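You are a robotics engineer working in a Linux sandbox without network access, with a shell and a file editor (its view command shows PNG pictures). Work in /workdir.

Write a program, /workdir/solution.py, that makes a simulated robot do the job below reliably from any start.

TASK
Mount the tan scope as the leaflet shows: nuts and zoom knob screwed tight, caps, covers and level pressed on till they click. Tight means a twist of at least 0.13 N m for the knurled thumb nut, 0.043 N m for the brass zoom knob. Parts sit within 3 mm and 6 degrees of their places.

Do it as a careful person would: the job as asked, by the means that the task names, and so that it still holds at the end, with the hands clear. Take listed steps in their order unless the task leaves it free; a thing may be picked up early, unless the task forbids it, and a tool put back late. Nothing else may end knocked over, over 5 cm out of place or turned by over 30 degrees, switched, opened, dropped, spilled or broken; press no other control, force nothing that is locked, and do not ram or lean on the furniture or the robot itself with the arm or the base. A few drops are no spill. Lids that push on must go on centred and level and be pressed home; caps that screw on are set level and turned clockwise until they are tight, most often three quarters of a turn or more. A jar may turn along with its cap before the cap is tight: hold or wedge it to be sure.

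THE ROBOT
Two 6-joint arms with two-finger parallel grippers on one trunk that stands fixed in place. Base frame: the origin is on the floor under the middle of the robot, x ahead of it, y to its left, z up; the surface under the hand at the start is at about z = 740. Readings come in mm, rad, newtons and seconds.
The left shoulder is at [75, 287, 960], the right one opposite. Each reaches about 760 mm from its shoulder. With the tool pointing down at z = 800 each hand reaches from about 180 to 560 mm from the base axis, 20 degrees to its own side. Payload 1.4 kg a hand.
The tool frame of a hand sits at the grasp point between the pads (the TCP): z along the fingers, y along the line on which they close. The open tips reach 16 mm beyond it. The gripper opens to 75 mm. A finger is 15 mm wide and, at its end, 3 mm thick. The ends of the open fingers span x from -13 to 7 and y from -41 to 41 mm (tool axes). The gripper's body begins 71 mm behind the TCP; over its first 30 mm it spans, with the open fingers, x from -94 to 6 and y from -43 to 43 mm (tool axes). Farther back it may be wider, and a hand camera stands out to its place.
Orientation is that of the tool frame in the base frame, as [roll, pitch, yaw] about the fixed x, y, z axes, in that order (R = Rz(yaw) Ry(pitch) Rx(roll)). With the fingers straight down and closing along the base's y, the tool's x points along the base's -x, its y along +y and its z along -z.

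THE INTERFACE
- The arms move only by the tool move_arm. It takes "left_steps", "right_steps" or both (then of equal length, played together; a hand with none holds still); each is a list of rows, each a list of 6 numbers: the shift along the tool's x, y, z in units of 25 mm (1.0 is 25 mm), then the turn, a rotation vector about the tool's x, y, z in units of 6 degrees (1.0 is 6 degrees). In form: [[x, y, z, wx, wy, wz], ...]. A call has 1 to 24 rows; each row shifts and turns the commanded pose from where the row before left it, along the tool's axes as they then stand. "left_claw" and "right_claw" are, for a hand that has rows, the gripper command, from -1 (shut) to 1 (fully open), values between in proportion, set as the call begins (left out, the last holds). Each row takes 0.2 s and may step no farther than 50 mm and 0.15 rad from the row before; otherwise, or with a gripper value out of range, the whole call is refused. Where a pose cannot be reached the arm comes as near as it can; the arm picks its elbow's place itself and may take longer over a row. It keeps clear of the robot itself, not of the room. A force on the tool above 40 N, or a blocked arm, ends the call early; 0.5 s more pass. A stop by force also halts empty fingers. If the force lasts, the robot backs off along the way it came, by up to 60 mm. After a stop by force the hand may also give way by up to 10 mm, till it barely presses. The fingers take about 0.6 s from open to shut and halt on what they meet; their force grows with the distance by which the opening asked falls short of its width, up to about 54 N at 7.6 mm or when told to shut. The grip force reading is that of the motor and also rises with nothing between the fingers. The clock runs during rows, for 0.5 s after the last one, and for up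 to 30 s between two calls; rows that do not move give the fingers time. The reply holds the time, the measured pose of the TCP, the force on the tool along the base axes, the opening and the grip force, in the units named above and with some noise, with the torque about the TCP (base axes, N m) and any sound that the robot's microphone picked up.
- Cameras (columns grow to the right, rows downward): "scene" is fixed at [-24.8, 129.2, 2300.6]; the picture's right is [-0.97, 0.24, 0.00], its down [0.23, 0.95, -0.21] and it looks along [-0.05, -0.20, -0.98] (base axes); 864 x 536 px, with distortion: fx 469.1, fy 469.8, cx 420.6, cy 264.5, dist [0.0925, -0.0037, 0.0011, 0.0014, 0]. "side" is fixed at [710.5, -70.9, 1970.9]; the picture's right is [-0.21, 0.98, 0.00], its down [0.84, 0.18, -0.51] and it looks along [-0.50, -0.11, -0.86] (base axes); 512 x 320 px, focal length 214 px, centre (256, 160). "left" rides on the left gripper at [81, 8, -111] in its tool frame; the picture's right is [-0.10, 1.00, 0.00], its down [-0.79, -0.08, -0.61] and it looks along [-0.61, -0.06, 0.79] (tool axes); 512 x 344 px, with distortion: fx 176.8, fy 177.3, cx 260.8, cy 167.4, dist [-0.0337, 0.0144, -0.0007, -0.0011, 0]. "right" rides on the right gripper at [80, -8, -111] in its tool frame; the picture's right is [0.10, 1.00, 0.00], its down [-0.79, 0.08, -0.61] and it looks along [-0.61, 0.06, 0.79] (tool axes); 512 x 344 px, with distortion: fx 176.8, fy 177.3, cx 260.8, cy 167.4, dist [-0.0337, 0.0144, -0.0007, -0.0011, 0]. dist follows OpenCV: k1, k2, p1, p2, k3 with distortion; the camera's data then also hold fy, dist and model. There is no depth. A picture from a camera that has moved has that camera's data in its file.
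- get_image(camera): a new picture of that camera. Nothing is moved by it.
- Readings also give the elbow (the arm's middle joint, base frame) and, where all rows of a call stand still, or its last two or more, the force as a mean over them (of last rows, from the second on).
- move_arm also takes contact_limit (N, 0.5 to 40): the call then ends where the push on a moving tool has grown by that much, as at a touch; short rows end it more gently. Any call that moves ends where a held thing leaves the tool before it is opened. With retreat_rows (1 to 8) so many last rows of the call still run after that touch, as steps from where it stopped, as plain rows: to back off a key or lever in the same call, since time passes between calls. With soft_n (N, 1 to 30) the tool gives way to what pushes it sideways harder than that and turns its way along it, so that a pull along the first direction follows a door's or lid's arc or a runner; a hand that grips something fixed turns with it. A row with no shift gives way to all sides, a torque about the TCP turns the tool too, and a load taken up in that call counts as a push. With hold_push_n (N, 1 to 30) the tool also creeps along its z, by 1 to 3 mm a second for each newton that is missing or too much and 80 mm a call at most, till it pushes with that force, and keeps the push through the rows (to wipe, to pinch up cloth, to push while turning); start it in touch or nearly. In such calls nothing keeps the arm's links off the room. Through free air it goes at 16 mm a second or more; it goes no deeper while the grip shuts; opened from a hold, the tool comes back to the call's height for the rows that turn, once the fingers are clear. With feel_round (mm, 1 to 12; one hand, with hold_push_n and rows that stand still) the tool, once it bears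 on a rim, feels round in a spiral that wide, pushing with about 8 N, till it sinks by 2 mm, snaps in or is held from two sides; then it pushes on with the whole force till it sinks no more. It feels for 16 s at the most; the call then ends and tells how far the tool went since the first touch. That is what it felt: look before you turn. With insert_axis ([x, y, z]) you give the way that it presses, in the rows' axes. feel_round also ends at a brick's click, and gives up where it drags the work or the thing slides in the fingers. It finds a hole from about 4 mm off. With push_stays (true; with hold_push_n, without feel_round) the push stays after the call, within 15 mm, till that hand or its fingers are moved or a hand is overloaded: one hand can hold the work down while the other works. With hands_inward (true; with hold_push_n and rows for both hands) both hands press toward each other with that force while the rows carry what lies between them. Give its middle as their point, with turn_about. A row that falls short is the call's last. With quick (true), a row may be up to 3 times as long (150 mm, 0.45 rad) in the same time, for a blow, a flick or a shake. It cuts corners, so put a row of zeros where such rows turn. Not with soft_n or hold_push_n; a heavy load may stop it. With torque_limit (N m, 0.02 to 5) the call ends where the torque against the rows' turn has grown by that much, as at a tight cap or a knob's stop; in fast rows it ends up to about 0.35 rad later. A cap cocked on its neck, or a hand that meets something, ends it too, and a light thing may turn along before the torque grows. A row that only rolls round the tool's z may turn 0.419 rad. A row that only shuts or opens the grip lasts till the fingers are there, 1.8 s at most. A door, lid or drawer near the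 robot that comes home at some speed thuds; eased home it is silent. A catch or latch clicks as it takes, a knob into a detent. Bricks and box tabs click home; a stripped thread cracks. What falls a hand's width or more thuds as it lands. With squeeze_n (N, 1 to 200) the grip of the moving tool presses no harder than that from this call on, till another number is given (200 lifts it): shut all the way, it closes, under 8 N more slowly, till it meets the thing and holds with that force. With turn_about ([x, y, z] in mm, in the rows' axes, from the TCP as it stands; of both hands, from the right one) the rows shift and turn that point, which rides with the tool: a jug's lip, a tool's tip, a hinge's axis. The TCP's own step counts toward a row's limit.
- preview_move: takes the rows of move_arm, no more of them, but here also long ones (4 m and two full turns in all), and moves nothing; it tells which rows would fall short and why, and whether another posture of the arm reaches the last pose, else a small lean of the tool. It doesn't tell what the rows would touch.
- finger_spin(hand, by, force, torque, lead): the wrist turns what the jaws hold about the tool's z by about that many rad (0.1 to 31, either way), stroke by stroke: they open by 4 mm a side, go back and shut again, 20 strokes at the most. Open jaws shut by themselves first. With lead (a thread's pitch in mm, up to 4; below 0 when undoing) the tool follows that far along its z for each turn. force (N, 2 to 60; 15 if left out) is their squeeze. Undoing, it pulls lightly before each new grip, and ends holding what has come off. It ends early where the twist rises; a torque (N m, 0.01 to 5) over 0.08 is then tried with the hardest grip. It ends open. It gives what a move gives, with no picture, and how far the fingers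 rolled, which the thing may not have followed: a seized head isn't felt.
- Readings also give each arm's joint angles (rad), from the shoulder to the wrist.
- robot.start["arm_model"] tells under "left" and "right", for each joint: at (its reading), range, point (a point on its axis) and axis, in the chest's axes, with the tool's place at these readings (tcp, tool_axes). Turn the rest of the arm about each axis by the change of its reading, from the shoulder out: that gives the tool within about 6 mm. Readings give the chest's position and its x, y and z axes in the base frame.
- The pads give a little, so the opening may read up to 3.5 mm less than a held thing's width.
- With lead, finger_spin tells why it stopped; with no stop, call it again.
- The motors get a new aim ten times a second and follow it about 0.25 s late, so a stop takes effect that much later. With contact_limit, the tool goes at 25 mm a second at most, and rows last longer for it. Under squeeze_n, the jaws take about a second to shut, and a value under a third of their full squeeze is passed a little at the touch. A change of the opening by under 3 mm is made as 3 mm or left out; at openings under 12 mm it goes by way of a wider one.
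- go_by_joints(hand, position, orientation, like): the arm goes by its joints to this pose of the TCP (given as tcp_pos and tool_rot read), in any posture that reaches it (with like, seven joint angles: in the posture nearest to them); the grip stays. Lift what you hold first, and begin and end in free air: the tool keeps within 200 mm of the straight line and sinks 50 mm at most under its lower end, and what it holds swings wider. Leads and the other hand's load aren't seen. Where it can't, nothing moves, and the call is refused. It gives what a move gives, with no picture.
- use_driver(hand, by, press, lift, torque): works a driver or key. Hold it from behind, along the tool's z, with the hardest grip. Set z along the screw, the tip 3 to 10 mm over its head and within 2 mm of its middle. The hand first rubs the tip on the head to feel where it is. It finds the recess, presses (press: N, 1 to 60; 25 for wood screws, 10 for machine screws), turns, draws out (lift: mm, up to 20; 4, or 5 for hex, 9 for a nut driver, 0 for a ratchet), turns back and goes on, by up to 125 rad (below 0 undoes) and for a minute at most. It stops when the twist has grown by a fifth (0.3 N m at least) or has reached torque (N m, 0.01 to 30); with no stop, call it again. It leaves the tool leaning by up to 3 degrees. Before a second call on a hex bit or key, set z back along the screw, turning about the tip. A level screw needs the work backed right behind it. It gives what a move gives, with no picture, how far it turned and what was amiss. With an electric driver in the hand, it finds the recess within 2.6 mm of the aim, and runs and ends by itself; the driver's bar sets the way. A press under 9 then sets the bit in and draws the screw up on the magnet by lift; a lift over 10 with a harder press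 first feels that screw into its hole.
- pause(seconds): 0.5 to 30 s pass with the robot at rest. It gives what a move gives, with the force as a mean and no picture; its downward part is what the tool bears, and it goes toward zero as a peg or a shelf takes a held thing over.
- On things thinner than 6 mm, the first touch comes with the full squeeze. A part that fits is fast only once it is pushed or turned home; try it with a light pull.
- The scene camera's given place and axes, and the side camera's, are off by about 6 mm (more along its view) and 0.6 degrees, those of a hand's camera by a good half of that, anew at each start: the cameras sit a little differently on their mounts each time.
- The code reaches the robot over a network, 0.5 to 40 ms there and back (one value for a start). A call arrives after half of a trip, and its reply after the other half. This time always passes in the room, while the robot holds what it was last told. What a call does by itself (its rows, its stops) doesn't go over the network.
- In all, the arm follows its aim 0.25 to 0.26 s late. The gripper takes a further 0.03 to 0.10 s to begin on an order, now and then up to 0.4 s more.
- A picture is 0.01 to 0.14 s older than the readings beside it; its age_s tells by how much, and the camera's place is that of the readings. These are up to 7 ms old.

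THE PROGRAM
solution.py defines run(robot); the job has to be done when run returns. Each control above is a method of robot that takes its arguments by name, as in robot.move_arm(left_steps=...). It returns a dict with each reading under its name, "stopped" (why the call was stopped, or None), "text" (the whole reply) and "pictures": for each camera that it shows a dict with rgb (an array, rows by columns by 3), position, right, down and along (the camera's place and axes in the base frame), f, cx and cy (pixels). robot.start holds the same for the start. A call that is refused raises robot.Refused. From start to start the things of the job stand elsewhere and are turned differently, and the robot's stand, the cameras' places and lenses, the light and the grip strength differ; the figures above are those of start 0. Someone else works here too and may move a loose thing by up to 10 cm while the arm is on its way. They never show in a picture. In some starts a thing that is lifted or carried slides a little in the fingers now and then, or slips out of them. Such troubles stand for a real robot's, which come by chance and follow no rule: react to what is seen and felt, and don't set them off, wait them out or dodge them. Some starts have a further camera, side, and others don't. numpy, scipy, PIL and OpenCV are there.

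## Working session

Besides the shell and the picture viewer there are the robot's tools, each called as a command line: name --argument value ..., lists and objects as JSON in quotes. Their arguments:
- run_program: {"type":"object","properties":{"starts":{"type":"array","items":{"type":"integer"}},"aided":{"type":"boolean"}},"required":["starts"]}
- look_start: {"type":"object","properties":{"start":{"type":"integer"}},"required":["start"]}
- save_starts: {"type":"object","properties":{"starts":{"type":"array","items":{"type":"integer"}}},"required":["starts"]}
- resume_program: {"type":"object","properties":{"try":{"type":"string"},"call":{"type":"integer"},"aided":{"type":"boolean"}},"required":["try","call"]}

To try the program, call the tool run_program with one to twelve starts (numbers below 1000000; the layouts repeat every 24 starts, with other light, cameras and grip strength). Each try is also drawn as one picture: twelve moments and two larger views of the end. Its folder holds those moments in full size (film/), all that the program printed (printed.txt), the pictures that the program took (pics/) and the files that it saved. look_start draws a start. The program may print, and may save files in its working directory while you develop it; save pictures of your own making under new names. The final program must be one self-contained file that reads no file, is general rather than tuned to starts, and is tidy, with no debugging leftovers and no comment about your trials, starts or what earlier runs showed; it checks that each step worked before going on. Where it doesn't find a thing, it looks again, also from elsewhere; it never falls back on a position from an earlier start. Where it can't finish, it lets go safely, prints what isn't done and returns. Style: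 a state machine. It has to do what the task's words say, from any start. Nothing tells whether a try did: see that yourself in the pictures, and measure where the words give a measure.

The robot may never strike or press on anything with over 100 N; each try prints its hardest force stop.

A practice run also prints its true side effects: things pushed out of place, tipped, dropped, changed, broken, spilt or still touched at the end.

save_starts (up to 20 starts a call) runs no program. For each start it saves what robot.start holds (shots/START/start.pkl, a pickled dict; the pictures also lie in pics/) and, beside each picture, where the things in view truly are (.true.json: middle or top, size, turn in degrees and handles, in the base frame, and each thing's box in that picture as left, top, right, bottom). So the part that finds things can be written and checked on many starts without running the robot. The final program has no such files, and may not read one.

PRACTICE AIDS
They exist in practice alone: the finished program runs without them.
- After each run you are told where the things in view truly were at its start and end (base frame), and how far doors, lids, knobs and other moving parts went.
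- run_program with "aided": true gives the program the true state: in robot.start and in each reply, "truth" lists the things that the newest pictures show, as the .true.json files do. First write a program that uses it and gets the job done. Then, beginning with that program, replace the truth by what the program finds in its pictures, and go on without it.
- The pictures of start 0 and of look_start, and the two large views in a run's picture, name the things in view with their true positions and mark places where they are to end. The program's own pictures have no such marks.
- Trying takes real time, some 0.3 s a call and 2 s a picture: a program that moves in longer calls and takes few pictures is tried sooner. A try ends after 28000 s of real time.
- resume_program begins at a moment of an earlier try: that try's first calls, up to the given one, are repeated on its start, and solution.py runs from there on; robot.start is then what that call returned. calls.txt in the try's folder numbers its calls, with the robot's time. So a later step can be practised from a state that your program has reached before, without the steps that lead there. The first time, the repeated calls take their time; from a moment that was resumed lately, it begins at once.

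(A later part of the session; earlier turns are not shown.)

```bash
cd /workdir; cat src/i_plan.py dev/harness.py dev/xlib.py dev/mk.sh dev/all.py dev/ov.py dev/t6.py
```

```text
# ---------------------------------------------------------------------------
# Planning: routes through free air, and grips that suit both ends of a move
# ---------------------------------------------------------------------------

def joint_path(corners):
    """A finely sampled path along joint-space corners, with the corners rounded."""
    path = [corners[0]]
    for start, end in zip(corners, corners[1:]):
        count = math.ceil(np.abs(end - start) @ (500, 450, 350, 250, 150, 100) / 25)
        path += [start + (end - start) * k / count for k in range(1, count + 1)]
    path = np.array(path)
    for _ in range(3):
        path[1:-1] = (path[:-2] + 2 * path[1:-1] + path[2:]) / 4
    return path


def route(world, arm, goal, opening):
    """The lowest joint path to a tool pose that keeps the hand and its load clear."""
    hulls = list(hand_hulls(round(opening)))
    if arm.held:
        hulls.append(Hull(apply(arm.held.local, arm.held.mesh.vertices)))
    corners = np.vstack([hull.corners for hull in hulls])
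    clearance = Clearance(world)
    ends = [(arm.links.joints, arm.tool), (arm.joints_for(goal), goal)]
    gaps = [clearance.of(hulls, tool) for _, tool in ends]

    def rise(joints, tool, height):
        lift = height - apply(clearance.to_board @ tool, corners)[:, 2].min()
        lifts = np.linspace(0, max(lift, 0), math.ceil(max(lift, 0) / 20) + 1)[1:]
        return [joints] + [np.clip(arm.joints_for(shifted(tool, Z * step)), LOWEST + 0.04, HIGHEST - 0.04)
                           for step in lifts]

    def lack(joints):
        tool = arm.tool_at(joints)
        need = min([18] + [gap - 2 + 0.1 * norm(tool[:3, 3] - end[:3, 3]) for gap, (_, end) in zip(gaps, ends)])
        return need - clearance.of(hulls, tool)

    for height in (-50, 60, 100, 130, 160, 200, 250):
        path = joint_path(rise(*ends[0], height) + rise(*ends[1], height)[::-1])
        if all(lack(joints) <= 0 for joints in path[1:-1]):
            return path
    raise Trouble("no free way for the %s hand" % arm.side)


class Grip:
    """A tool pose in a part's frame, with the part's width between the pads."""

    def __init__(self, point, closing, approach, width, cost=0.0, depth=9.0):
        axes = np.array([np.cross(closing, approach), closing, approach]).T
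        self.local = pose(np.asarray(point) - axes @ (-1, 0, depth), axes)
        self.width, self.cost = width, cost


def leaned_grips(point, closing, approach, width, leans, cost=0.0, lean_cost=0.02, depth=9.0):
    """Grips leaned about the closing line, with the camera on either side."""
    return [Grip(point, sign * closing, rot(closing, lean) @ approach, width, cost + lean_cost * abs(lean), depth)
            for lean in leans for sign in (1, -1)]


def spins(count):
    return np.array([pose(rotation=rot(Z, 360 * k / count)) for k in range(count)])


class Stance:
    """One way for an arm to be at a part: the part's frame there, and what it costs."""

    def __init__(self, frame, cost):
        self.frame, self.cost = frame, cost


class Site:
    """Equally good frames of a part at one place, and the way in along which the hand comes."""

    def __init__(self, world, frames, way_in, without=(), extra_cost=None):
        self.frames, self.way_in, self.extra_cost = np.array(frames), way_in, extra_cost
        self.clearance = Clearance(world, without)

    def estimates(self, arm, grip):
        """A lower bound of each frame's cost, by reach alone."""
        tools = self.frames @ grip.local
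        before = tools.copy()
        before[:, :3, 3] -= self.way_in(self.frames, tools)
        room = np.minimum(room_in_joints(arm.joints_for(tools)), room_in_joints(arm.joints_for(before)))
        costs = np.where(room > 0.03, 0.12 / np.maximum(room, 0.03), np.inf)
        return costs + self.extra_cost(self.frames, tools) if self.extra_cost else costs

    def best(self, estimates, grip, opening, bound):
        """The cheapest stance that is clear of everything, if it costs less than the bound."""
        best = None
        for index in np.argsort(estimates):
            if estimates[index] >= bound:
                break
            frame = self.frames[index]
            tool = frame @ grip.local
            gap = self.clearance.of_hand(opening, tool)
            if gap > 1:
                gap = min(gap, self.clearance.of_hand(opening, shifted(tool, -self.way_in(frame, tool))))
            if gap > 1:
                cost = estimates[index] + max(10 / gap - 1.5, 0) + self.clearance.overhang(tool) / 25
                if cost < bound:
                    best, bound = Stance(frame, cost), cost
        return best


class Plan:
    def __init__(self, arm, grip, stances):
        self.arm, self.grip, self.stances = arm, grip, stances
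        self.cost = grip.cost + sum(stance.cost for stance in stances)


def choose(arms, grips, sites, bound=30.0):
    """The cheapest arm and grip with a stance at each site, or None."""
    options = []
    for arm, grip in itertools.product(arms, grips):
        estimates = [site.estimates(arm, grip) for site in sites]
        options.append((grip.cost + sum(costs.min() for costs in estimates), arm, grip, estimates))
    best = None
    for least, arm, grip, estimates in sorted(options, key=lambda option: option[0]):
        stances = []
        for site, costs in zip(sites, estimates):
            stance = least < bound and site.best(costs, grip, opening_for(grip.width), bound - least + costs.min())
            if not stance:
                break
            stances.append(stance)
            least += stance.cost - costs.min()
        else:
            best = Plan(arm, grip, stances)
            bound = best.cost
    return best


def opening_for(width):
    return min(width + 13, WIDEST)


# development harness: logging, checkpoints, truth helpers
import pickle, sys, time, os, json, glob, traceback
np.set_printoptions(precision=2, suppress=True, linewidth=200)
LOGF=None
def log(*a):
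    global LOGF
    if LOGF is None: LOGF=open('log.txt','a')
    print(*a,file=LOGF,flush=True)
class Rec:
    "wraps the robot: counts and stores calls"
    def __init__(s,robot,n=0): s.r=robot; s.start=robot.start; s.Refused=robot.Refused; s.n=n; s.truth=robot.start.get('truth'); s.f=open('calls.pkl','ab'); s.t=robot.start.get('time_s',0); s.put('start',{},robot.start)
    def put(s,name,kw,d):
        d=dict(d)
        if name=='start' and 'pictures' in d: d['pictures']={k:v for k,v in d['pictures'].items() if k in('left','right')}
        pickle.dump((s.n,name,kw,d),s.f); s.f.flush()
    def __getattr__(s,name):
        if name.startswith('__'): raise AttributeError(name)
        def call(**kw):
            s.n+=1; d=getattr(s.r,name)(**kw); s.put(name,kw,d); s.t=d.get('time_s',s.t)
            if d.get('truth'): s.truth=d['truth']
            s.last=d
            return d
        return call
    def __reduce__(s): return (int,(s.n,))
def calls(run):
    f=open(glob.glob(f'/workdir/runs/{run}*/calls.pkl')[0],'rb'); out=[]
    while True:
        try: out.append(pickle.load(f))
        except EOFError: return out
import io
class _P(pickle.Pickler):
    def persistent_id(s,o):
        if isinstance(o,type) and o.__name__ in globals() and globals()[o.__name__] is o and o.__module__==__name__: return o.__name__
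class _U(pickle.Unpickler):
    def persistent_load(s,p): return globals()[p]
def dumps(o): b=io.BytesIO(); _P(b).dump(o); return b.getvalue()
def loads(b): return _U(io.BytesIO(b)).load()
def checkpoint(rec,obj,tag):
    open(f'ck_{tag}.pkl','wb').write(dumps((rec.n,obj))); log('CK',tag,'call',rec.n,'t',rec.t)
def restore(robot,run,tag):
    n,obj=loads(open(glob.glob(f'/workdir/runs/{run}*/ck_{tag}.pkl')[0],'rb').read())
    rec=Rec(robot,n); w=getattr(obj,'world',obj)
    for a in w.arms: a.robot=rec
    return rec,obj
TN={'tan scope':'scope','plain ring strap':'plain strap','ring strap with red seat':'red strap','knurled thumb nut':'nut','red spirit level':'level','brass zoom knob':'knob','large turret cap':'large cap','small turret cap':'small cap','big lens cover':'big cover','small lens cover':'small cover'}
def alltruth(start):
    seen={}
    for f in glob.glob(f'/workdir/shots/{start%24}/pics/*.true.json'):
        for t in json.load(open(f))['things']: seen[(t['name'],tuple(t['centre']))]=t
    return [seen[k] for k in sorted(seen)]
def truth_pose(t):
    n,c,yaw=TN.get(t['name']),np.array(t['centre']),t['yaw']
    if n=='scope': return pose([c[0]+.3,c[1]+.3,786.4])
    if n=='plain strap': return pose(c-[0,0,10],rot(Z,yaw+90))
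    if n=='red strap': return pose(c-[0,0,13.3],rot(Z,yaw+90))
    if n=='level': return pose(c-[0,0,9.3],rot(Z,yaw+90))
    if n in('knob','large cap'): return pose(c)
    if n=='small cap': return pose(c,rot(Y,-90))
    if n=='big cover': return pose(c,rot(X,90))
    if n=='small cover': return pose(c,rot(X,-90))
    if n=='nut': return pose(c+[0,0,.3],rot(Z,yaw+90)@rot(Y,90))
def seed(w,things):
    B=[t for t in things if t['name']=='green work board'][0]['centre']
    w.board.set(None,pose([B[0],B[1],752]),spreads((3,3,.5),.05))
    for t in things:
        k=TN.get(t['name'])
        if k:
            p=next(p for p in w.parts if p.kind==k and not p.found); p.found=True
            p.set(w.board,inverse(w.board.pose)@truth_pose(t),spreads((1,1,.3),(.5,.5,2)))
def overlay(w,arm,pic,sc=2,crop=(0,0,512,250),g=.7):
    sn=w.scene(arm); E=Edges(pic,sn,[i for i,b in enumerate(w.bodies()) if b.kind!='table'],3,1.5 if sc>2 else 2.5)
    im=(255*(pic.rgb[crop[1]:crop[3],crop[0]:crop[2],::-1]/255)**g).astype(np.uint8); im=cv2.resize(im,None,fx=sc,fy=sc,interpolation=cv2.INTER_CUBIC)
    if len(E.flat):
        m,c=E.match(np.zeros(len(E.flat)),1.5)
        for p,cc,mm in zip((pic.pixels(E.flat)-crop[:2]+.5)*sc-.5,c,m): cv2.circle(im,(int(round(p[0])),int(round(p[1]))),0 if sc<4 else 1,(0,255,0) if cc>.3 and abs(mm)<.7 else (0,0,255),-1)
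    return im[::-1,::-1].copy()
def grid(ims,cols,out='/tmp/m.png'):
    while len(ims)%cols: ims.append(ims[0]*0)
    cv2.imwrite(out,np.vstack([np.hstack(ims[i:i+cols]) for i in range(0,len(ims),cols)]))
def fitstr(fits): return ' '.join(f'{b.kind}:{f.share:.2f}/{f.amount:.0f}' for b,f in fits.items() if f.amount>0)
def tw(t): return '[%.1f %.1f %.1f|%.1f %.1f %.1f]'%(*t[:3],*(t[3:]/DEG))
# experiment helpers
def fingers_way(frames,tools): return 30*tools[...,:3,2]
def seat_way(d): return lambda frames,tools: -d*frames[...,:3,2]
def level_cost(frames,tools): return 8*np.abs(tools[:,2,1])
GRIPS={
 'scope':leaned_grips((-6,0,0),X,-Z,48.4,range(-40,41,10)),
 'plain strap':leaned_grips((0,0,17.5),Y,-Z,19.6,range(-40,41,10),depth=8),
 'red strap':leaned_grips((0,0,22),Y,-Z,19.6,range(-40,41,10)),
 'nut':leaned_grips((0,0,8.7),Y,-Z,20.4,range(40,91,5),lean_cost=0),
 'knob':leaned_grips((0,0,9),Y,-Z,14,range(0,41,10)),
 'large cap':leaned_grips((0,0,2),Y,-Z,33.8,range(0,41,10)),
 'small cap':leaned_grips((0,0,3),Y,-Z,28,range(30,91,5),lean_cost=0),
 'big cover':leaned_grips((0,0,0),Y,-Z,58,range(40,131,10),lean_cost=0),
 'small cover':leaned_grips((0,0,0),Y,-Z,47.2,range(40,131,10),lean_cost=0),
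 'level':leaned_grips((0,0,15),Y,-Z,15.2,range(-40,41,10),depth=10.5),
}
NSPIN={'scope':1,'plain strap':2,'red strap':2,'level':2}
def SP(k): return spins(NSPIN.get(k,36))
def levelled(T):
    z=T[:3,2]
    if abs(z[2])>.9: return T
    y=unit(np.cross(Z,z)); return pose(T[:3,3],np.array([np.cross(y,z),y,z]).T)
def look(w,a,tag=''):
    T0=inverse(w.board.pose)@a.tool; pic=w.picture(a); f=w.look(a,pic); n=a.robot.n
    log('look',n,tag,a.side,tw(twist_between(T0,inverse(w.board.pose)@a.tool)),fitstr(f))
    cv2.imwrite(f'ov_{n:04d}.png',overlay(w,a,pic,3,(106,10,406,210))); return f
def travel(w,a,T,opening=None):
    path=route(w,a,T,max(opening or 0,a.hand.opening))
    if len(path)>1:
        ok=a.sweep(path,opening=opening)
        if not ok: log('STOP travel',a.stopped)
def st(a,tag=''): log(tag,a.side,'call',a.robot.n,'t',a.robot.t,'rd-cmd',tw(twist_between(a.command,a.links.reading)),'F',a.force,'T',a.torque,'w',a.hand.opening,'stop',a.stopped,[l for l in a.text.split('\n') if 'sound' in l or 'click' in l or 'note' in l])
def park(w,a):
    s=1 if a.side=='left' else -1
    travel(w,a,pose((270,s*400,1010),hand_axes(s*20,10)))
def servo(w,a,goal,tag='',n=3,tol=1.2):
    for i in range(n):
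        n0=a.robot.n; m=a.settle(goal(),.9,4); tag+=str(a.robot.n-n0); f=look(w,a,tag); log('  servo miss %.2f -> %.2f'%(m,a.miss(goal())))
        if a.miss(goal())<tol: break
    n0=a.robot.n; log('  settle %.2f'%a.settle(goal(),.7,6),a.robot.n-n0); return f
def respin(part,frame):
    part.local=part.local@pose(rotation=rot(Z,rotvec(inverse(part.pose)@frame)[2]/DEG))
def pick(w,part,plan,squeeze=200):
    a,g=plan.arm,plan.grip; TW=inverse(part.pose)@plan.stances[0].frame
    back=lambda d:part.pose@TW@g.local@pose((0,0,-d))
    travel(w,a,back(30),opening_for(g.width+4)); st(a,'pre')
    look(w,a,'pre')
    a.glide(back(12),8); look(w,a,'mid'); a.glide(back(0),6); a.settle(back(0),1.0,4); st(a,'down')
    a.fingers(0,**({'squeeze_n':squeeze} if squeeze else {})); a.send([STILL]); st(a,'shut')
    part.hand_to(a.hand); a.held=part; conform(part,TW,g)
    a.glide(shifted(a.tool,Z*35),8); st(a,'lift')
    L0=part.local.copy(); look(w,a,'held'); log('inhand',tw(twist_between(L0,part.local)),'vs plan',tw(twist_between(inverse(g.local),part.local)))
def chk(w,part):
    c=apply(inverse(w.board.pose)@part.pose,part.mesh.centre); B=[t['centre'] for t in w.arms[0].robot.truth if t['name']=='green work board']
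    if B: w.B=B[0]
    ts=[t for t in w.arms[0].robot.truth if TN.get(t['name'])==part.kind]
    ts.sort(key=lambda t:norm(np.array(t['centre'])-[w.B[0],w.B[1],752]-c))
    log('chk',part.kind,'belief',c,'truth',[(np.array(t['centre'])-[w.B[0],w.B[1],752],t['yaw'],t['tilt']) for t in ts[:1]])
def mkplan(w,part,seat,d=20,arms=None,grips=None,cost=None):
    k=part.kind; part.local=levelled(part.local); t=time.time()
    sites=[Site(w,part.pose@PICKS(k),fingers_way,[part],level_cost),Site(w,seat@SP(k),seat_way(d),[part],cost)]
    p=choose(arms or w.arms,grips or GRIPS[k],sites)
    if p: log('plan',k,p.arm.side,'cost %.1f'%p.cost,[round(s.cost,1) for s in p.stances],'%.1fs'%(time.time()-t),*[(s.frame@p.grip.local)[:3,[0,2]].T.ravel() for s in p.stances])
    else: log('no plan',k)
    return p
def release(w,part,a,parent,opening):
    a.fingers(opening); st(a,'open'); part.hand_to(parent); a.held=None; a.links.load=0
def begin(robot):
    rec=Rec(robot); w=World(rec); st0=int(os.getcwd().split('start')[-1]); seed(w,alltruth(st0)); w.B=w.board.pose[:3,3].copy()
    for a in w.arms:
        s=1 if a.side=='left' else -1
        travel(w,a,w.board.pose@pose((-70,s*170,200),hand_axes(0,-5))); 
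        if s<0 or 1: flipnuts(w,a)
        look(w,a,'over'); park(w,a)
    return rec,w
def flipnuts(w,a):
    pic=w.picture(a); w.look(a,pic)
    for p in w.parts:
        if p.kind=='nut':
            f0=w.fit(a,pic,[p],spreads(1,3)); p.local=p.local@pose(rotation=rot(X,180)); f1=w.fit(a,pic,[p],spreads(1,3))
            if f0.share>=f1.share or f0.amount<15: p.local=p.local@pose(rotation=rot(X,180))
            log('nut',p.local[:3,3],f0.share,f1.share,f0.amount)

def offs(part,seat):
    L=inverse(seat)@part.pose; return 'off %s tilt %.1f'%(L[:3,3],angle_between(L[:3,2],Z))
def nearest(part,seat):
    if part.kind in NSPIN:
        return min((seat@s for s in SP(part.kind)),key=lambda T:norm(rotvec(inverse(T)@part.pose)))
    return pose(seat[:3,3],align(part.pose[:3,2],seat[:3,2])@part.pose[:3,:3])
def carry(w,p,plan,seat,d):
    a=plan.arm; S=inverse(seat())@plan.stances[1].frame
    goal=lambda d:seat()@pose((0,0,d))@S@inverse(p.local)
    travel(w,a,goal(d+10)); st(a,'hover'); look(w,a,'hover')
    servo(w,a,lambda:goal(d),'near',2); chk(w,p); log('  ',offs(p,seat())); return goal

def PICKS(k):
    if k in('red strap','plain strap','level'):
        c=pose((0,0,14)); return np.array([s@c@pose(rotation=rot(X,r))@inverse(c) for s in SP(k) for r in (0,7,-7,14,-14,21,-21)])
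    return SP(k)
def conform(part,TW,g):
    ideal=inverse(g.local); L=part.local@TW; d=twist_between(ideal,L)
    d[[1,3,5]]=0; part.local=nudged(ideal,d); part.forget(np.array([1,0,1,0,1,0]),spreads((.6,.2,.6),(.4,2,.4)))
def seatof(w,k,i=0):
    sc=w.part('scope')
    if k=='scope': return lambda:w.jig.pose@pose((0,0,AXIS_HEIGHT))
    if 'strap' in k: return lambda:w.jig.pose@pose((0,STUD_Y*(1 if k[0]=='p' else -1),SADDLE_TOP))
    if k=='knob': return lambda:sc.pose@pose((0,BOSS_Y,BOSS_TOP+8))
    if k=='large cap': return lambda:sc.pose@pose((0,0,28.2))
    if k=='small cap': return lambda:sc.pose@pose((-28.2,0,0),rot(Y,-90))
    if k=='big cover': return lambda:sc.pose@pose((0,-159.7,0),rot(X,90))
    if k=='small cover': return lambda:sc.pose@pose((0,160,0),rot(X,-90))
    if k=='level': return lambda:w.part('red strap').pose@pose((0,0,SEAT_TOP-8))
    if k=='nut': return lambda:w.jig.pose@pose((STUD_X*(-1,1,-1,1)[i],STUD_Y*(-1,-1,1,1)[i],SADDLE_TOP+EAR+14.5))
def sounds(a): return [l for l in a.text.split('\n') if not l.startswith(('left','right','time_s','chest','stopped'))]
def arc_cmds(a,poses):
    cm=[a.reading_at(j) for j in a.joints_for(np.array(poses))]
    return cm
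def truthof(w,part):
    c=apply(part.pose,part.mesh.centre); ts=[t for t in w.arms[0].robot.truth if TN.get(t['name'])==part.kind]
    ts.sort(key=lambda t:norm(np.array(t['centre'])-c)); return [(np.array(t['centre'])-[w.B[0],w.B[1],752],t['yaw'],t['tilt']) for t in ts[:1]]
def stroke(w,a,p,T,y0,y1,step,wait,**kw):
    rec=a.robot
    n=math.ceil(abs(y1-y0)/step); u=np.linspace(0,1,n+3)[1:]; u=.5*u+.5*(1-np.cos(u*np.pi))/2
    cm=[a.command]*wait+arc_cmds(a,[T(y0+(y1-y0)*k) for k in u])
    t=rec.t; a.drive(cm,rest=0,**kw); yaw=math.degrees(math.atan2(-a.tool[1,0],-a.tool[0,0])); yaw+=360*round(((y0+y1)/2-yaw)/360)
    log('stroke %.0f %.0f'%(y0,y1),'yaw %.0f'%yaw,'dt %.1f'%(rec.t-t),'off',tw(twist_between(T(yaw),a.tool)),'T',a.torque[2],'w',a.hand.opening,rec.last[a.side+'_gripper_force'],(a.stopped or '')[:18],sounds(a),truthof(w,p))
    return yaw
def push(w,a,p,seat,n,step=2,**kw):
    f0=a.force.copy(); d=-seat()[:3,2]
    for i in range(n):
        a.drive([shifted(a.command,d*step)],rest=0,**kw); s=sounds(a)
        log('  ',offs(p,seat()),'F',a.force-f0,(a.stopped or '')[:40],s,truthof(w,p))
        if s or a.stopped or (a.force-f0)@d<-32: break
#!/bin/bash
# mk.sh experiment.py : build solution.py from src + harness + experiment
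cd /workdir; cat src/?_*.py dev/harness.py "$@" > solution.py; python3 -c "import ast;ast.parse(open('/workdir/solution.py').read())"
import glob
for _f in sorted(glob.glob('/workdir/src/?_*.py'))+['/workdir/dev/harness.py']: exec(compile(open(_f).read(),_f,'exec'))
import sys,glob,cv2,numpy as np
run=glob.glob('/workdir/runs/'+sys.argv[1]+'*')[0]; cols=int(sys.argv[2]); sc=float(sys.argv[3])
ims=[]
for i in sys.argv[4:]:
    im=cv2.imread(f'{run}/ov_{int(i):04d}.png'); im=cv2.resize(im,None,fx=sc,fy=sc,interpolation=cv2.INTER_AREA); cv2.putText(im,i,(3,16),0,.6,(0,255,255),1); ims.append(im)
while len(ims)%cols: ims.append(ims[0]*0)
cv2.imwrite('/tmp/m.png',np.vstack([np.hstack(ims[i:i+cols]) for i in range(0,len(ims),cols)]))
exec(open('/workdir/dev/all.py').read()); exec(open('/workdir/dev/xlib.py').read())
log=lambda *a:None
class Fake:
    def __init__(s,start): s.start=pickle.load(open(f'/workdir/shots/{start}/start.pkl','rb'))
for st in map(int,sys.argv[1:]):
    w=World(Fake(st)); seed(w,alltruth(st)); out=[]; ni=0; t=time.time()
    for p in w.parts:
        k=p.kind; seat=seatof(w,k,ni%4); ni+=k=='nut'
        up=8 if 'strap' in k else 6 if k in('nut','knob') else 0
        r=''
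        for f in range(2 if k=='nut' else 1):
            plan=mkplan(w,p,seat()@pose((0,0,up)),20)
            if plan:
                T=plan.stances[1].frame@plan.grip.local; r+='%s%.0f/%d'%(plan.arm.side[0].upper(),plan.cost,angle_between(T[:3,2],-Z))
            else: r+='--'
            p.local=p.local@pose(rotation=rot(X,180))
        out.append(k[:2]+':'+r); p.local=inverse(w.board.pose)@seat()
    print(st,' '.join(out),'%.0fs'%(time.time()-t),flush=True)
```

View /workdir/start0/pics/000_left.png

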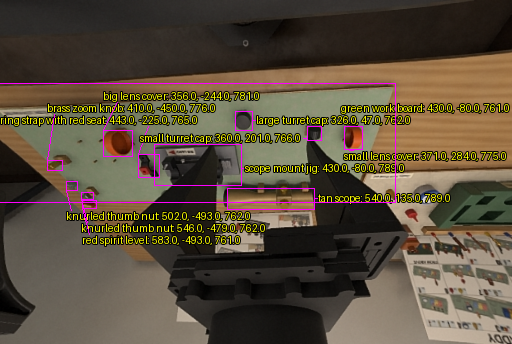

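View /workdir/start0/pics/000_scene.png

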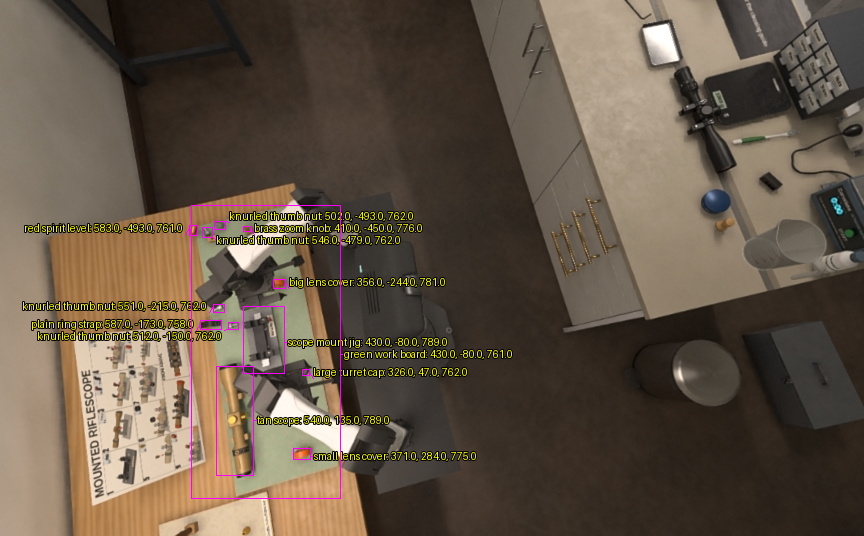

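```bash
cd /workdir; cat tab.py; python3 tab.py | cut -c1-330 | head -30; ls shots/0 shots/0/pics; cat dev/show.py dev/t7.py; for r in 005_start7 007_start9 007_start2 007_start16; do ls runs/$r | head; done
```

```text
import json,glob,pickle,collections
T=collections.defaultdict(list)
for s in range(28):
    seen={}
    for f in glob.glob(f'shots/{s}/pics/*.true.json'):
        for t in json.load(open(f))['things']:
            seen[(t['name'],tuple(t['centre']))]=t
    d=pickle.load(open(f'shots/{s}/start.pkl','rb'))
    print(s,list(d['pictures']),d['pictures']['scene']['position'],d['pictures']['scene']['f'],d['pictures']['scene']['rgb'].shape,d['pictures']['left']['f'],d['pictures']['left']['rgb'].shape,d['left_tcp_pos'],d['right_tcp_pos'],d['chest position'])
    for k,t in sorted(seen.items()):
        T[t['name']].append((s,t['centre'],t['yaw'],t['tilt'],t['size'],{a:b for a,b in t.items() if a not in('name','centre','yaw','tilt','size','box','foot_top_z')}))
for n in T:
    print(n)
    for r in T[n]: print('  ',r[0],[int(x) for x in r[1]],int(r[2]),r[3],r[5] or '')
0 ['scene', 'right', 'left', 'side'] [ -24.8  129.2 2300.6] 469.1 (536, 864, 3) 176.8 (344, 512, 3) [253.9, 98.9, 1013.5] [279.1, -183.7, 1027.8] [-0.2, 0.1, 959.9]
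1 ['scene', 'right', 'left', 'side'] [  755.1 -1377.2  2333.5] 711.2 (536, 864, 3) 176.8 (344, 512, 3) [291.1, 162.9, 1023.0] [276.6, -439.3, 1026.3] [0.0, -0.1, 960.0]
2 ['scene', 'right', 'left', 'side'] [ 578.6 -676.5 1933.5] 466.2 (536, 864, 3) 176.8 (344, 512, 3) [293.9, 159.6, 981.8] [282.5, -428.6, 979.3] [-0.1, 0.0, 960.0]
3 ['scene', 'right', 'left', 'side'] [  758.1 -1112.   1889.5] 643.1 (536, 864, 3) 176.8 (344, 512, 3) [326.4, 221.7, 981.7] [294.8, -403.0, 981.1] [0.1, 0.0, 960.0]
4 ['scene', 'right', 'left', 'side'] [ 840.9 -608.7 2171. ] 480.8 (536, 864, 3) 176.8 (344, 512, 3) [325.7, 222.7, 982.1] [286.2, -422.4, 980.3] [-0.1, 0.1, 960.1]
5 ['scene', 'right', 'left', 'side'] [ 727.7 -713.9 1719.5] 419.4 (536, 864, 3) 176.8 (344, 512, 3) [308.5, 128.3, 981.9] [298.0, -149.3, 982.1] [-0.1, 0.1, 959.9]
6 ['scene', 'right', 'left', 'side'] [ 708.6 -840.  1769. ] 475.7 (536, 864, 3) 176.8 (344, 512, 3) [272.2, 24.8, 1007.2] [325.3, -224.4, 982.1] [0.1, -0.1, 960.0]
7 ['scene', 'right', 'left', 'side'] [ 695.3 -318.2 1900.5] 367.4 (536, 864, 3) 176.8 (344, 512, 3) [268.7, 51.5, 981.9] [294.6, -157.6, 1016.3] [0.1, 0.1, 960.1]
8 ['scene', 'right', 'left', 'side'] [   28.3 -2122.6  1284.1] 708.7 (536, 864, 3) 176.8 (344, 512, 3) [280.4, 181.2, 1032.8] [292.0, -410.2, 981.4] [0.1, -0.0, 959.9]
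9 ['scene', 'right', 'left', 'side'] [ 728.9  771.5 1423. ] 576.3 (536, 864, 3) 176.8 (344, 512, 3) [289.7, 167.1, 982.0] [272.9, -441.4, 979.4] [0.0, -0.1, 960.2]
10 ['scene', 'right', 'left', 'side'] [ 859.1 -775.6 2101.3] 549.8 (536, 864, 3) 176.8 (344, 512, 3) [268.3, 54.4, 982.0] [278.8, -183.1, 1015.8] [0.2, -0.0, 960.1]
11 ['scene', 'right', 'left', 'side'] [ -84.2  343.8 2257.5] 516.0 (536, 864, 3) 176.8 (344, 512, 3) [309.7, 124.1, 1003.1] [309.4, -126.3, 982.1] [0.0, -0.1, 960.1]
12 ['scene', 'right', 'left', 'side'] [   19.6 -2139.5  1286.1] 711.2 (536, 864, 3) 176.8 (344, 512, 3) [286.0, 272.3, 1003.0] [297.8, -396.2, 980.0] [0.0, -0.1, 960.0]
13 ['scene', 'right', 'left', 'side'] [ 793.1 -500.  1753. ] 462.5 (536, 864, 3) 176.8 (344, 512, 3) [317.0, 234.6, 982.0] [302.7, -389.1, 980.6] [-0.1, -0.1, 960.1]
14 ['scene', 'right', 'left', 'side'] [ 874.  -226.2 2206.2] 454.4 (536, 864, 3) 176.8 (344, 512, 3) [272.7, 21.4, 981.9] [322.6, -228.6, 981.9] [-0.1, 0.1, 960.2]
15 ['scene', 'right', 'left', 'side'] [ 919.1 -684.3 2216.6] 503.3 (536, 864, 3) 176.8 (344, 512, 3) [267.4, 58.1, 1009.7] [286.8, -270.6, 982.1] [-0.1, 0.0, 959.8]
16 ['scene', 'right', 'left', 'side'] [  833.6 -1029.5  2067.4] 650.3 (536, 864, 3) 176.8 (344, 512, 3) [296.2, 156.0, 982.2] [281.6, -432.0, 980.2] [0.1, 0.1, 960.0]
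17 ['scene', 'right', 'left', 'side'] [ 107.2  341.5 2267.8] 455.7 (536, 864, 3) 176.8 (344, 512, 3) [307.7, 128.5, 1005.7] [274.2, -442.1, 979.6] [-0.2, 0.1, 960.0]
18 ['scene', 'right', 'left', 'side'] [ 655.8 -697.3 1840. ] 454.0 (536, 864, 3) 176.8 (344, 512, 3) [265.2, 64.1, 982.2] [335.1, -208.5, 982.0] [-0.1, 0.1, 960.1]
19 ['scene', 'right', 'left', 'side'] [ 852.2 -407.7 1744.1] 394.4 (536, 864, 3) 176.8 (344, 512, 3) [320.4, 232.2, 1011.3] [292.3, -407.7, 981.3] [-0.1, 0.2, 959.9]
20 ['scene', 'right', 'left', 'side'] [ 718.9 -794.3 1693.4] 467.9 (536, 864, 3) 176.8 (344, 512, 3) [338.4, 203.0, 982.2] [276.6, -439.2, 981.1] [-0.1, -0.0, 960.0]
21 ['scene', 'right', 'left', 'side'] [-101.5  419.5 2281.9] 511.1 (536, 864, 3) 176.8 (344, 512, 3) [318.4, 234.4, 982.0] [287.4, -417.3, 980.6] [-0.1, -0.2, 960.0]
22 ['scene', 'right', 'left', 'side'] [ 868.6 1027.1 1931.5] 609.5 (536, 864, 3) 176.8 (344, 512, 3) [299.3, 257.7, 982.1] [296.3, -405.1, 979.0] [0.0, 0.1, 960.1]
23 ['scene', 'right', 'left', 'side'] [ 905.5 -464.8 1610.6] 388.7 (536, 864, 3) 176.8 (344, 512, 3) [261.9, 76.6, 982.2] [329.5, -215.5, 982.3] [0.1, 0.2, 959.9]
24 ['scene', 'right', 'left', 'side'] [ 768.8 -789.3 1665.9] 442.0 (536, 864, 3) 176.8 (344, 512, 3) [265.2, 68.2, 1008.6] [240.1, -484.9, 981.0] [0.1, -0.1, 960.2]
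25 ['scene', 'right', 'left', 'side'] [ 516.8 -741.  1899.8] 479.7 (536, 864, 3) 176.8 (344, 512, 3) [280.3, 180.8, 1010.6] [275.6, -437.8, 978.2] [0.1, 0.0, 960.0]
26 ['scene', 'right', 'left', 'side'] [ 648.1 -695.8 1859.5] 477.8 (536, 864, 3) 176.8 (344, 512, 3) [331.5, 215.6, 981.9] [284.6, -431.4, 980.3] [0.0, 0.0, 960.0]
27 ['scene', 'right', 'left', 'side'] [ 908.6 -515.4 1609.7] 485.2 (536, 864, 3) 176.8 (344, 512, 3) [342.9, 326.1, 982.0] [297.2, -404.7, 981.1] [-0.0, -0.3, 960.1]
big lens cover
   0 [356, -244, 781] 0 90 
shots/0:
pics
start.pkl

shots/0/pics:
000_left.json
000_left.png
000_left.true.json
000_right.json
000_right.png
000_right.true.json
000_scene.json
000_scene.png
000_scene.true.json
000_side.json
000_side.png
000_side.true.json
import sys,pickle,glob,cv2,numpy as np
# show.py run cols scale [c=x0,y0,x1,y1] [g=gamma] idx...
a=sys.argv[1:]; run=glob.glob('/workdir/runs/'+a[0]+'*')[0]; cols=int(a[1]); sc=float(a[2]); a=a[3:]
crop=(0,0,512,344); g=1; flip=True
while a and '=' in a[0]:
    k,v=a.pop(0).split('=')
    if k=='c': crop=tuple(map(int,v.split(',')))
    if k=='g': g=float(v)
    if k=='f': flip=int(v)
L=pickle.load(open(run+'/log.pkl','rb'))
ims=[]
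for i in a:
    c=crop
    if ':' in i:
        i,o=i.split(':'); o=list(map(int,o.split(','))); w,h=crop[2]-crop[0],crop[3]-crop[1]; c=(o[0],o[1],o[0]+w,o[1]+h)
    im=L[int(i)]['pic']['rgb'][c[1]:c[3],c[0]:c[2],::-1]
    im=(255*(im/255.)**g).astype(np.uint8)
    im=cv2.resize(im,(int((crop[2]-crop[0])*sc),int((crop[3]-crop[1])*sc)),interpolation=cv2.INTER_CUBIC)
    if flip: im=im[::-1,::-1].copy()
    cv2.putText(im,i+' '+str(L[int(i)]['tag']),(3,14),0,0.5,(0,255,255),1); ims.append(im)
while len(ims)%cols: ims.append(ims[0]*0)
cv2.imwrite('/tmp/m.png',np.vstack([np.hstack(ims[i:i+cols]) for i in range(0,len(ims),cols)]))
exec(open('/workdir/dev/all.py').read()); exec(open('/workdir/dev/xlib.py').read())
n,w=loads(open('/workdir/runs/013_start1/ck_nutfree.pkl','rb').read())
p=[p for p in w.parts if p.kind=="nut"][0]; a=w.arms[1]
p.set(w.jig,pose((-STUD_X,-STUD_Y,85)),spreads((.3,.3,.5),.3))
T=lambda d,yaw=55:pose(apply(p.pose,(0,0,10+11+d)),hand_axes(yaw))@pose((1,0,0))
print(a.links.joints,a.joints_for(T(25)))
cl=Clearance(w); hulls=hand_hulls(34)
print(cl.of(hulls,a.tool),cl.of(hulls,T(25)))
for h in(30,60,100,150):
    j=a.joints_for(shifted(a.tool,Z*h)); print(h,j,cl.of(hulls,a.tool_at(j)))
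corners = np.vstack([hull.corners for hull in hulls])
def raised(joints, tool, height):
    lift = height - apply(cl.to_board @ tool, corners)[:, 2].min()
    return np.clip(a.joints_for(shifted(tool, Z * lift)), LOWEST + 0.04, HIGHEST - 0.04) if lift > 0 else joints
ends = [(a.links.joints, a.tool), (a.joints_for(T(25)), T(25))]
for height in (100,200):
    path = joint_path([ends[0][0], raised(*ends[0], height), raised(*ends[1], height), ends[1][0]])
    print([round(cl.of(hulls,a.tool_at(j))) for j in path])
    print([round(a.tool_at(j)[2,3]) for j in path])
calls.txt
film
film.png
log.pkl
pics
printed.txt
solution.py
calls.txt
film
film.png
log.pkl
pics
printed.txt
solution.py
calls.txt
film
film.png
log.pkl
pics
printed.txt
solution.py
calls.txt
film
film.png
log.pkl
pics
printed.txt
solution.py
```

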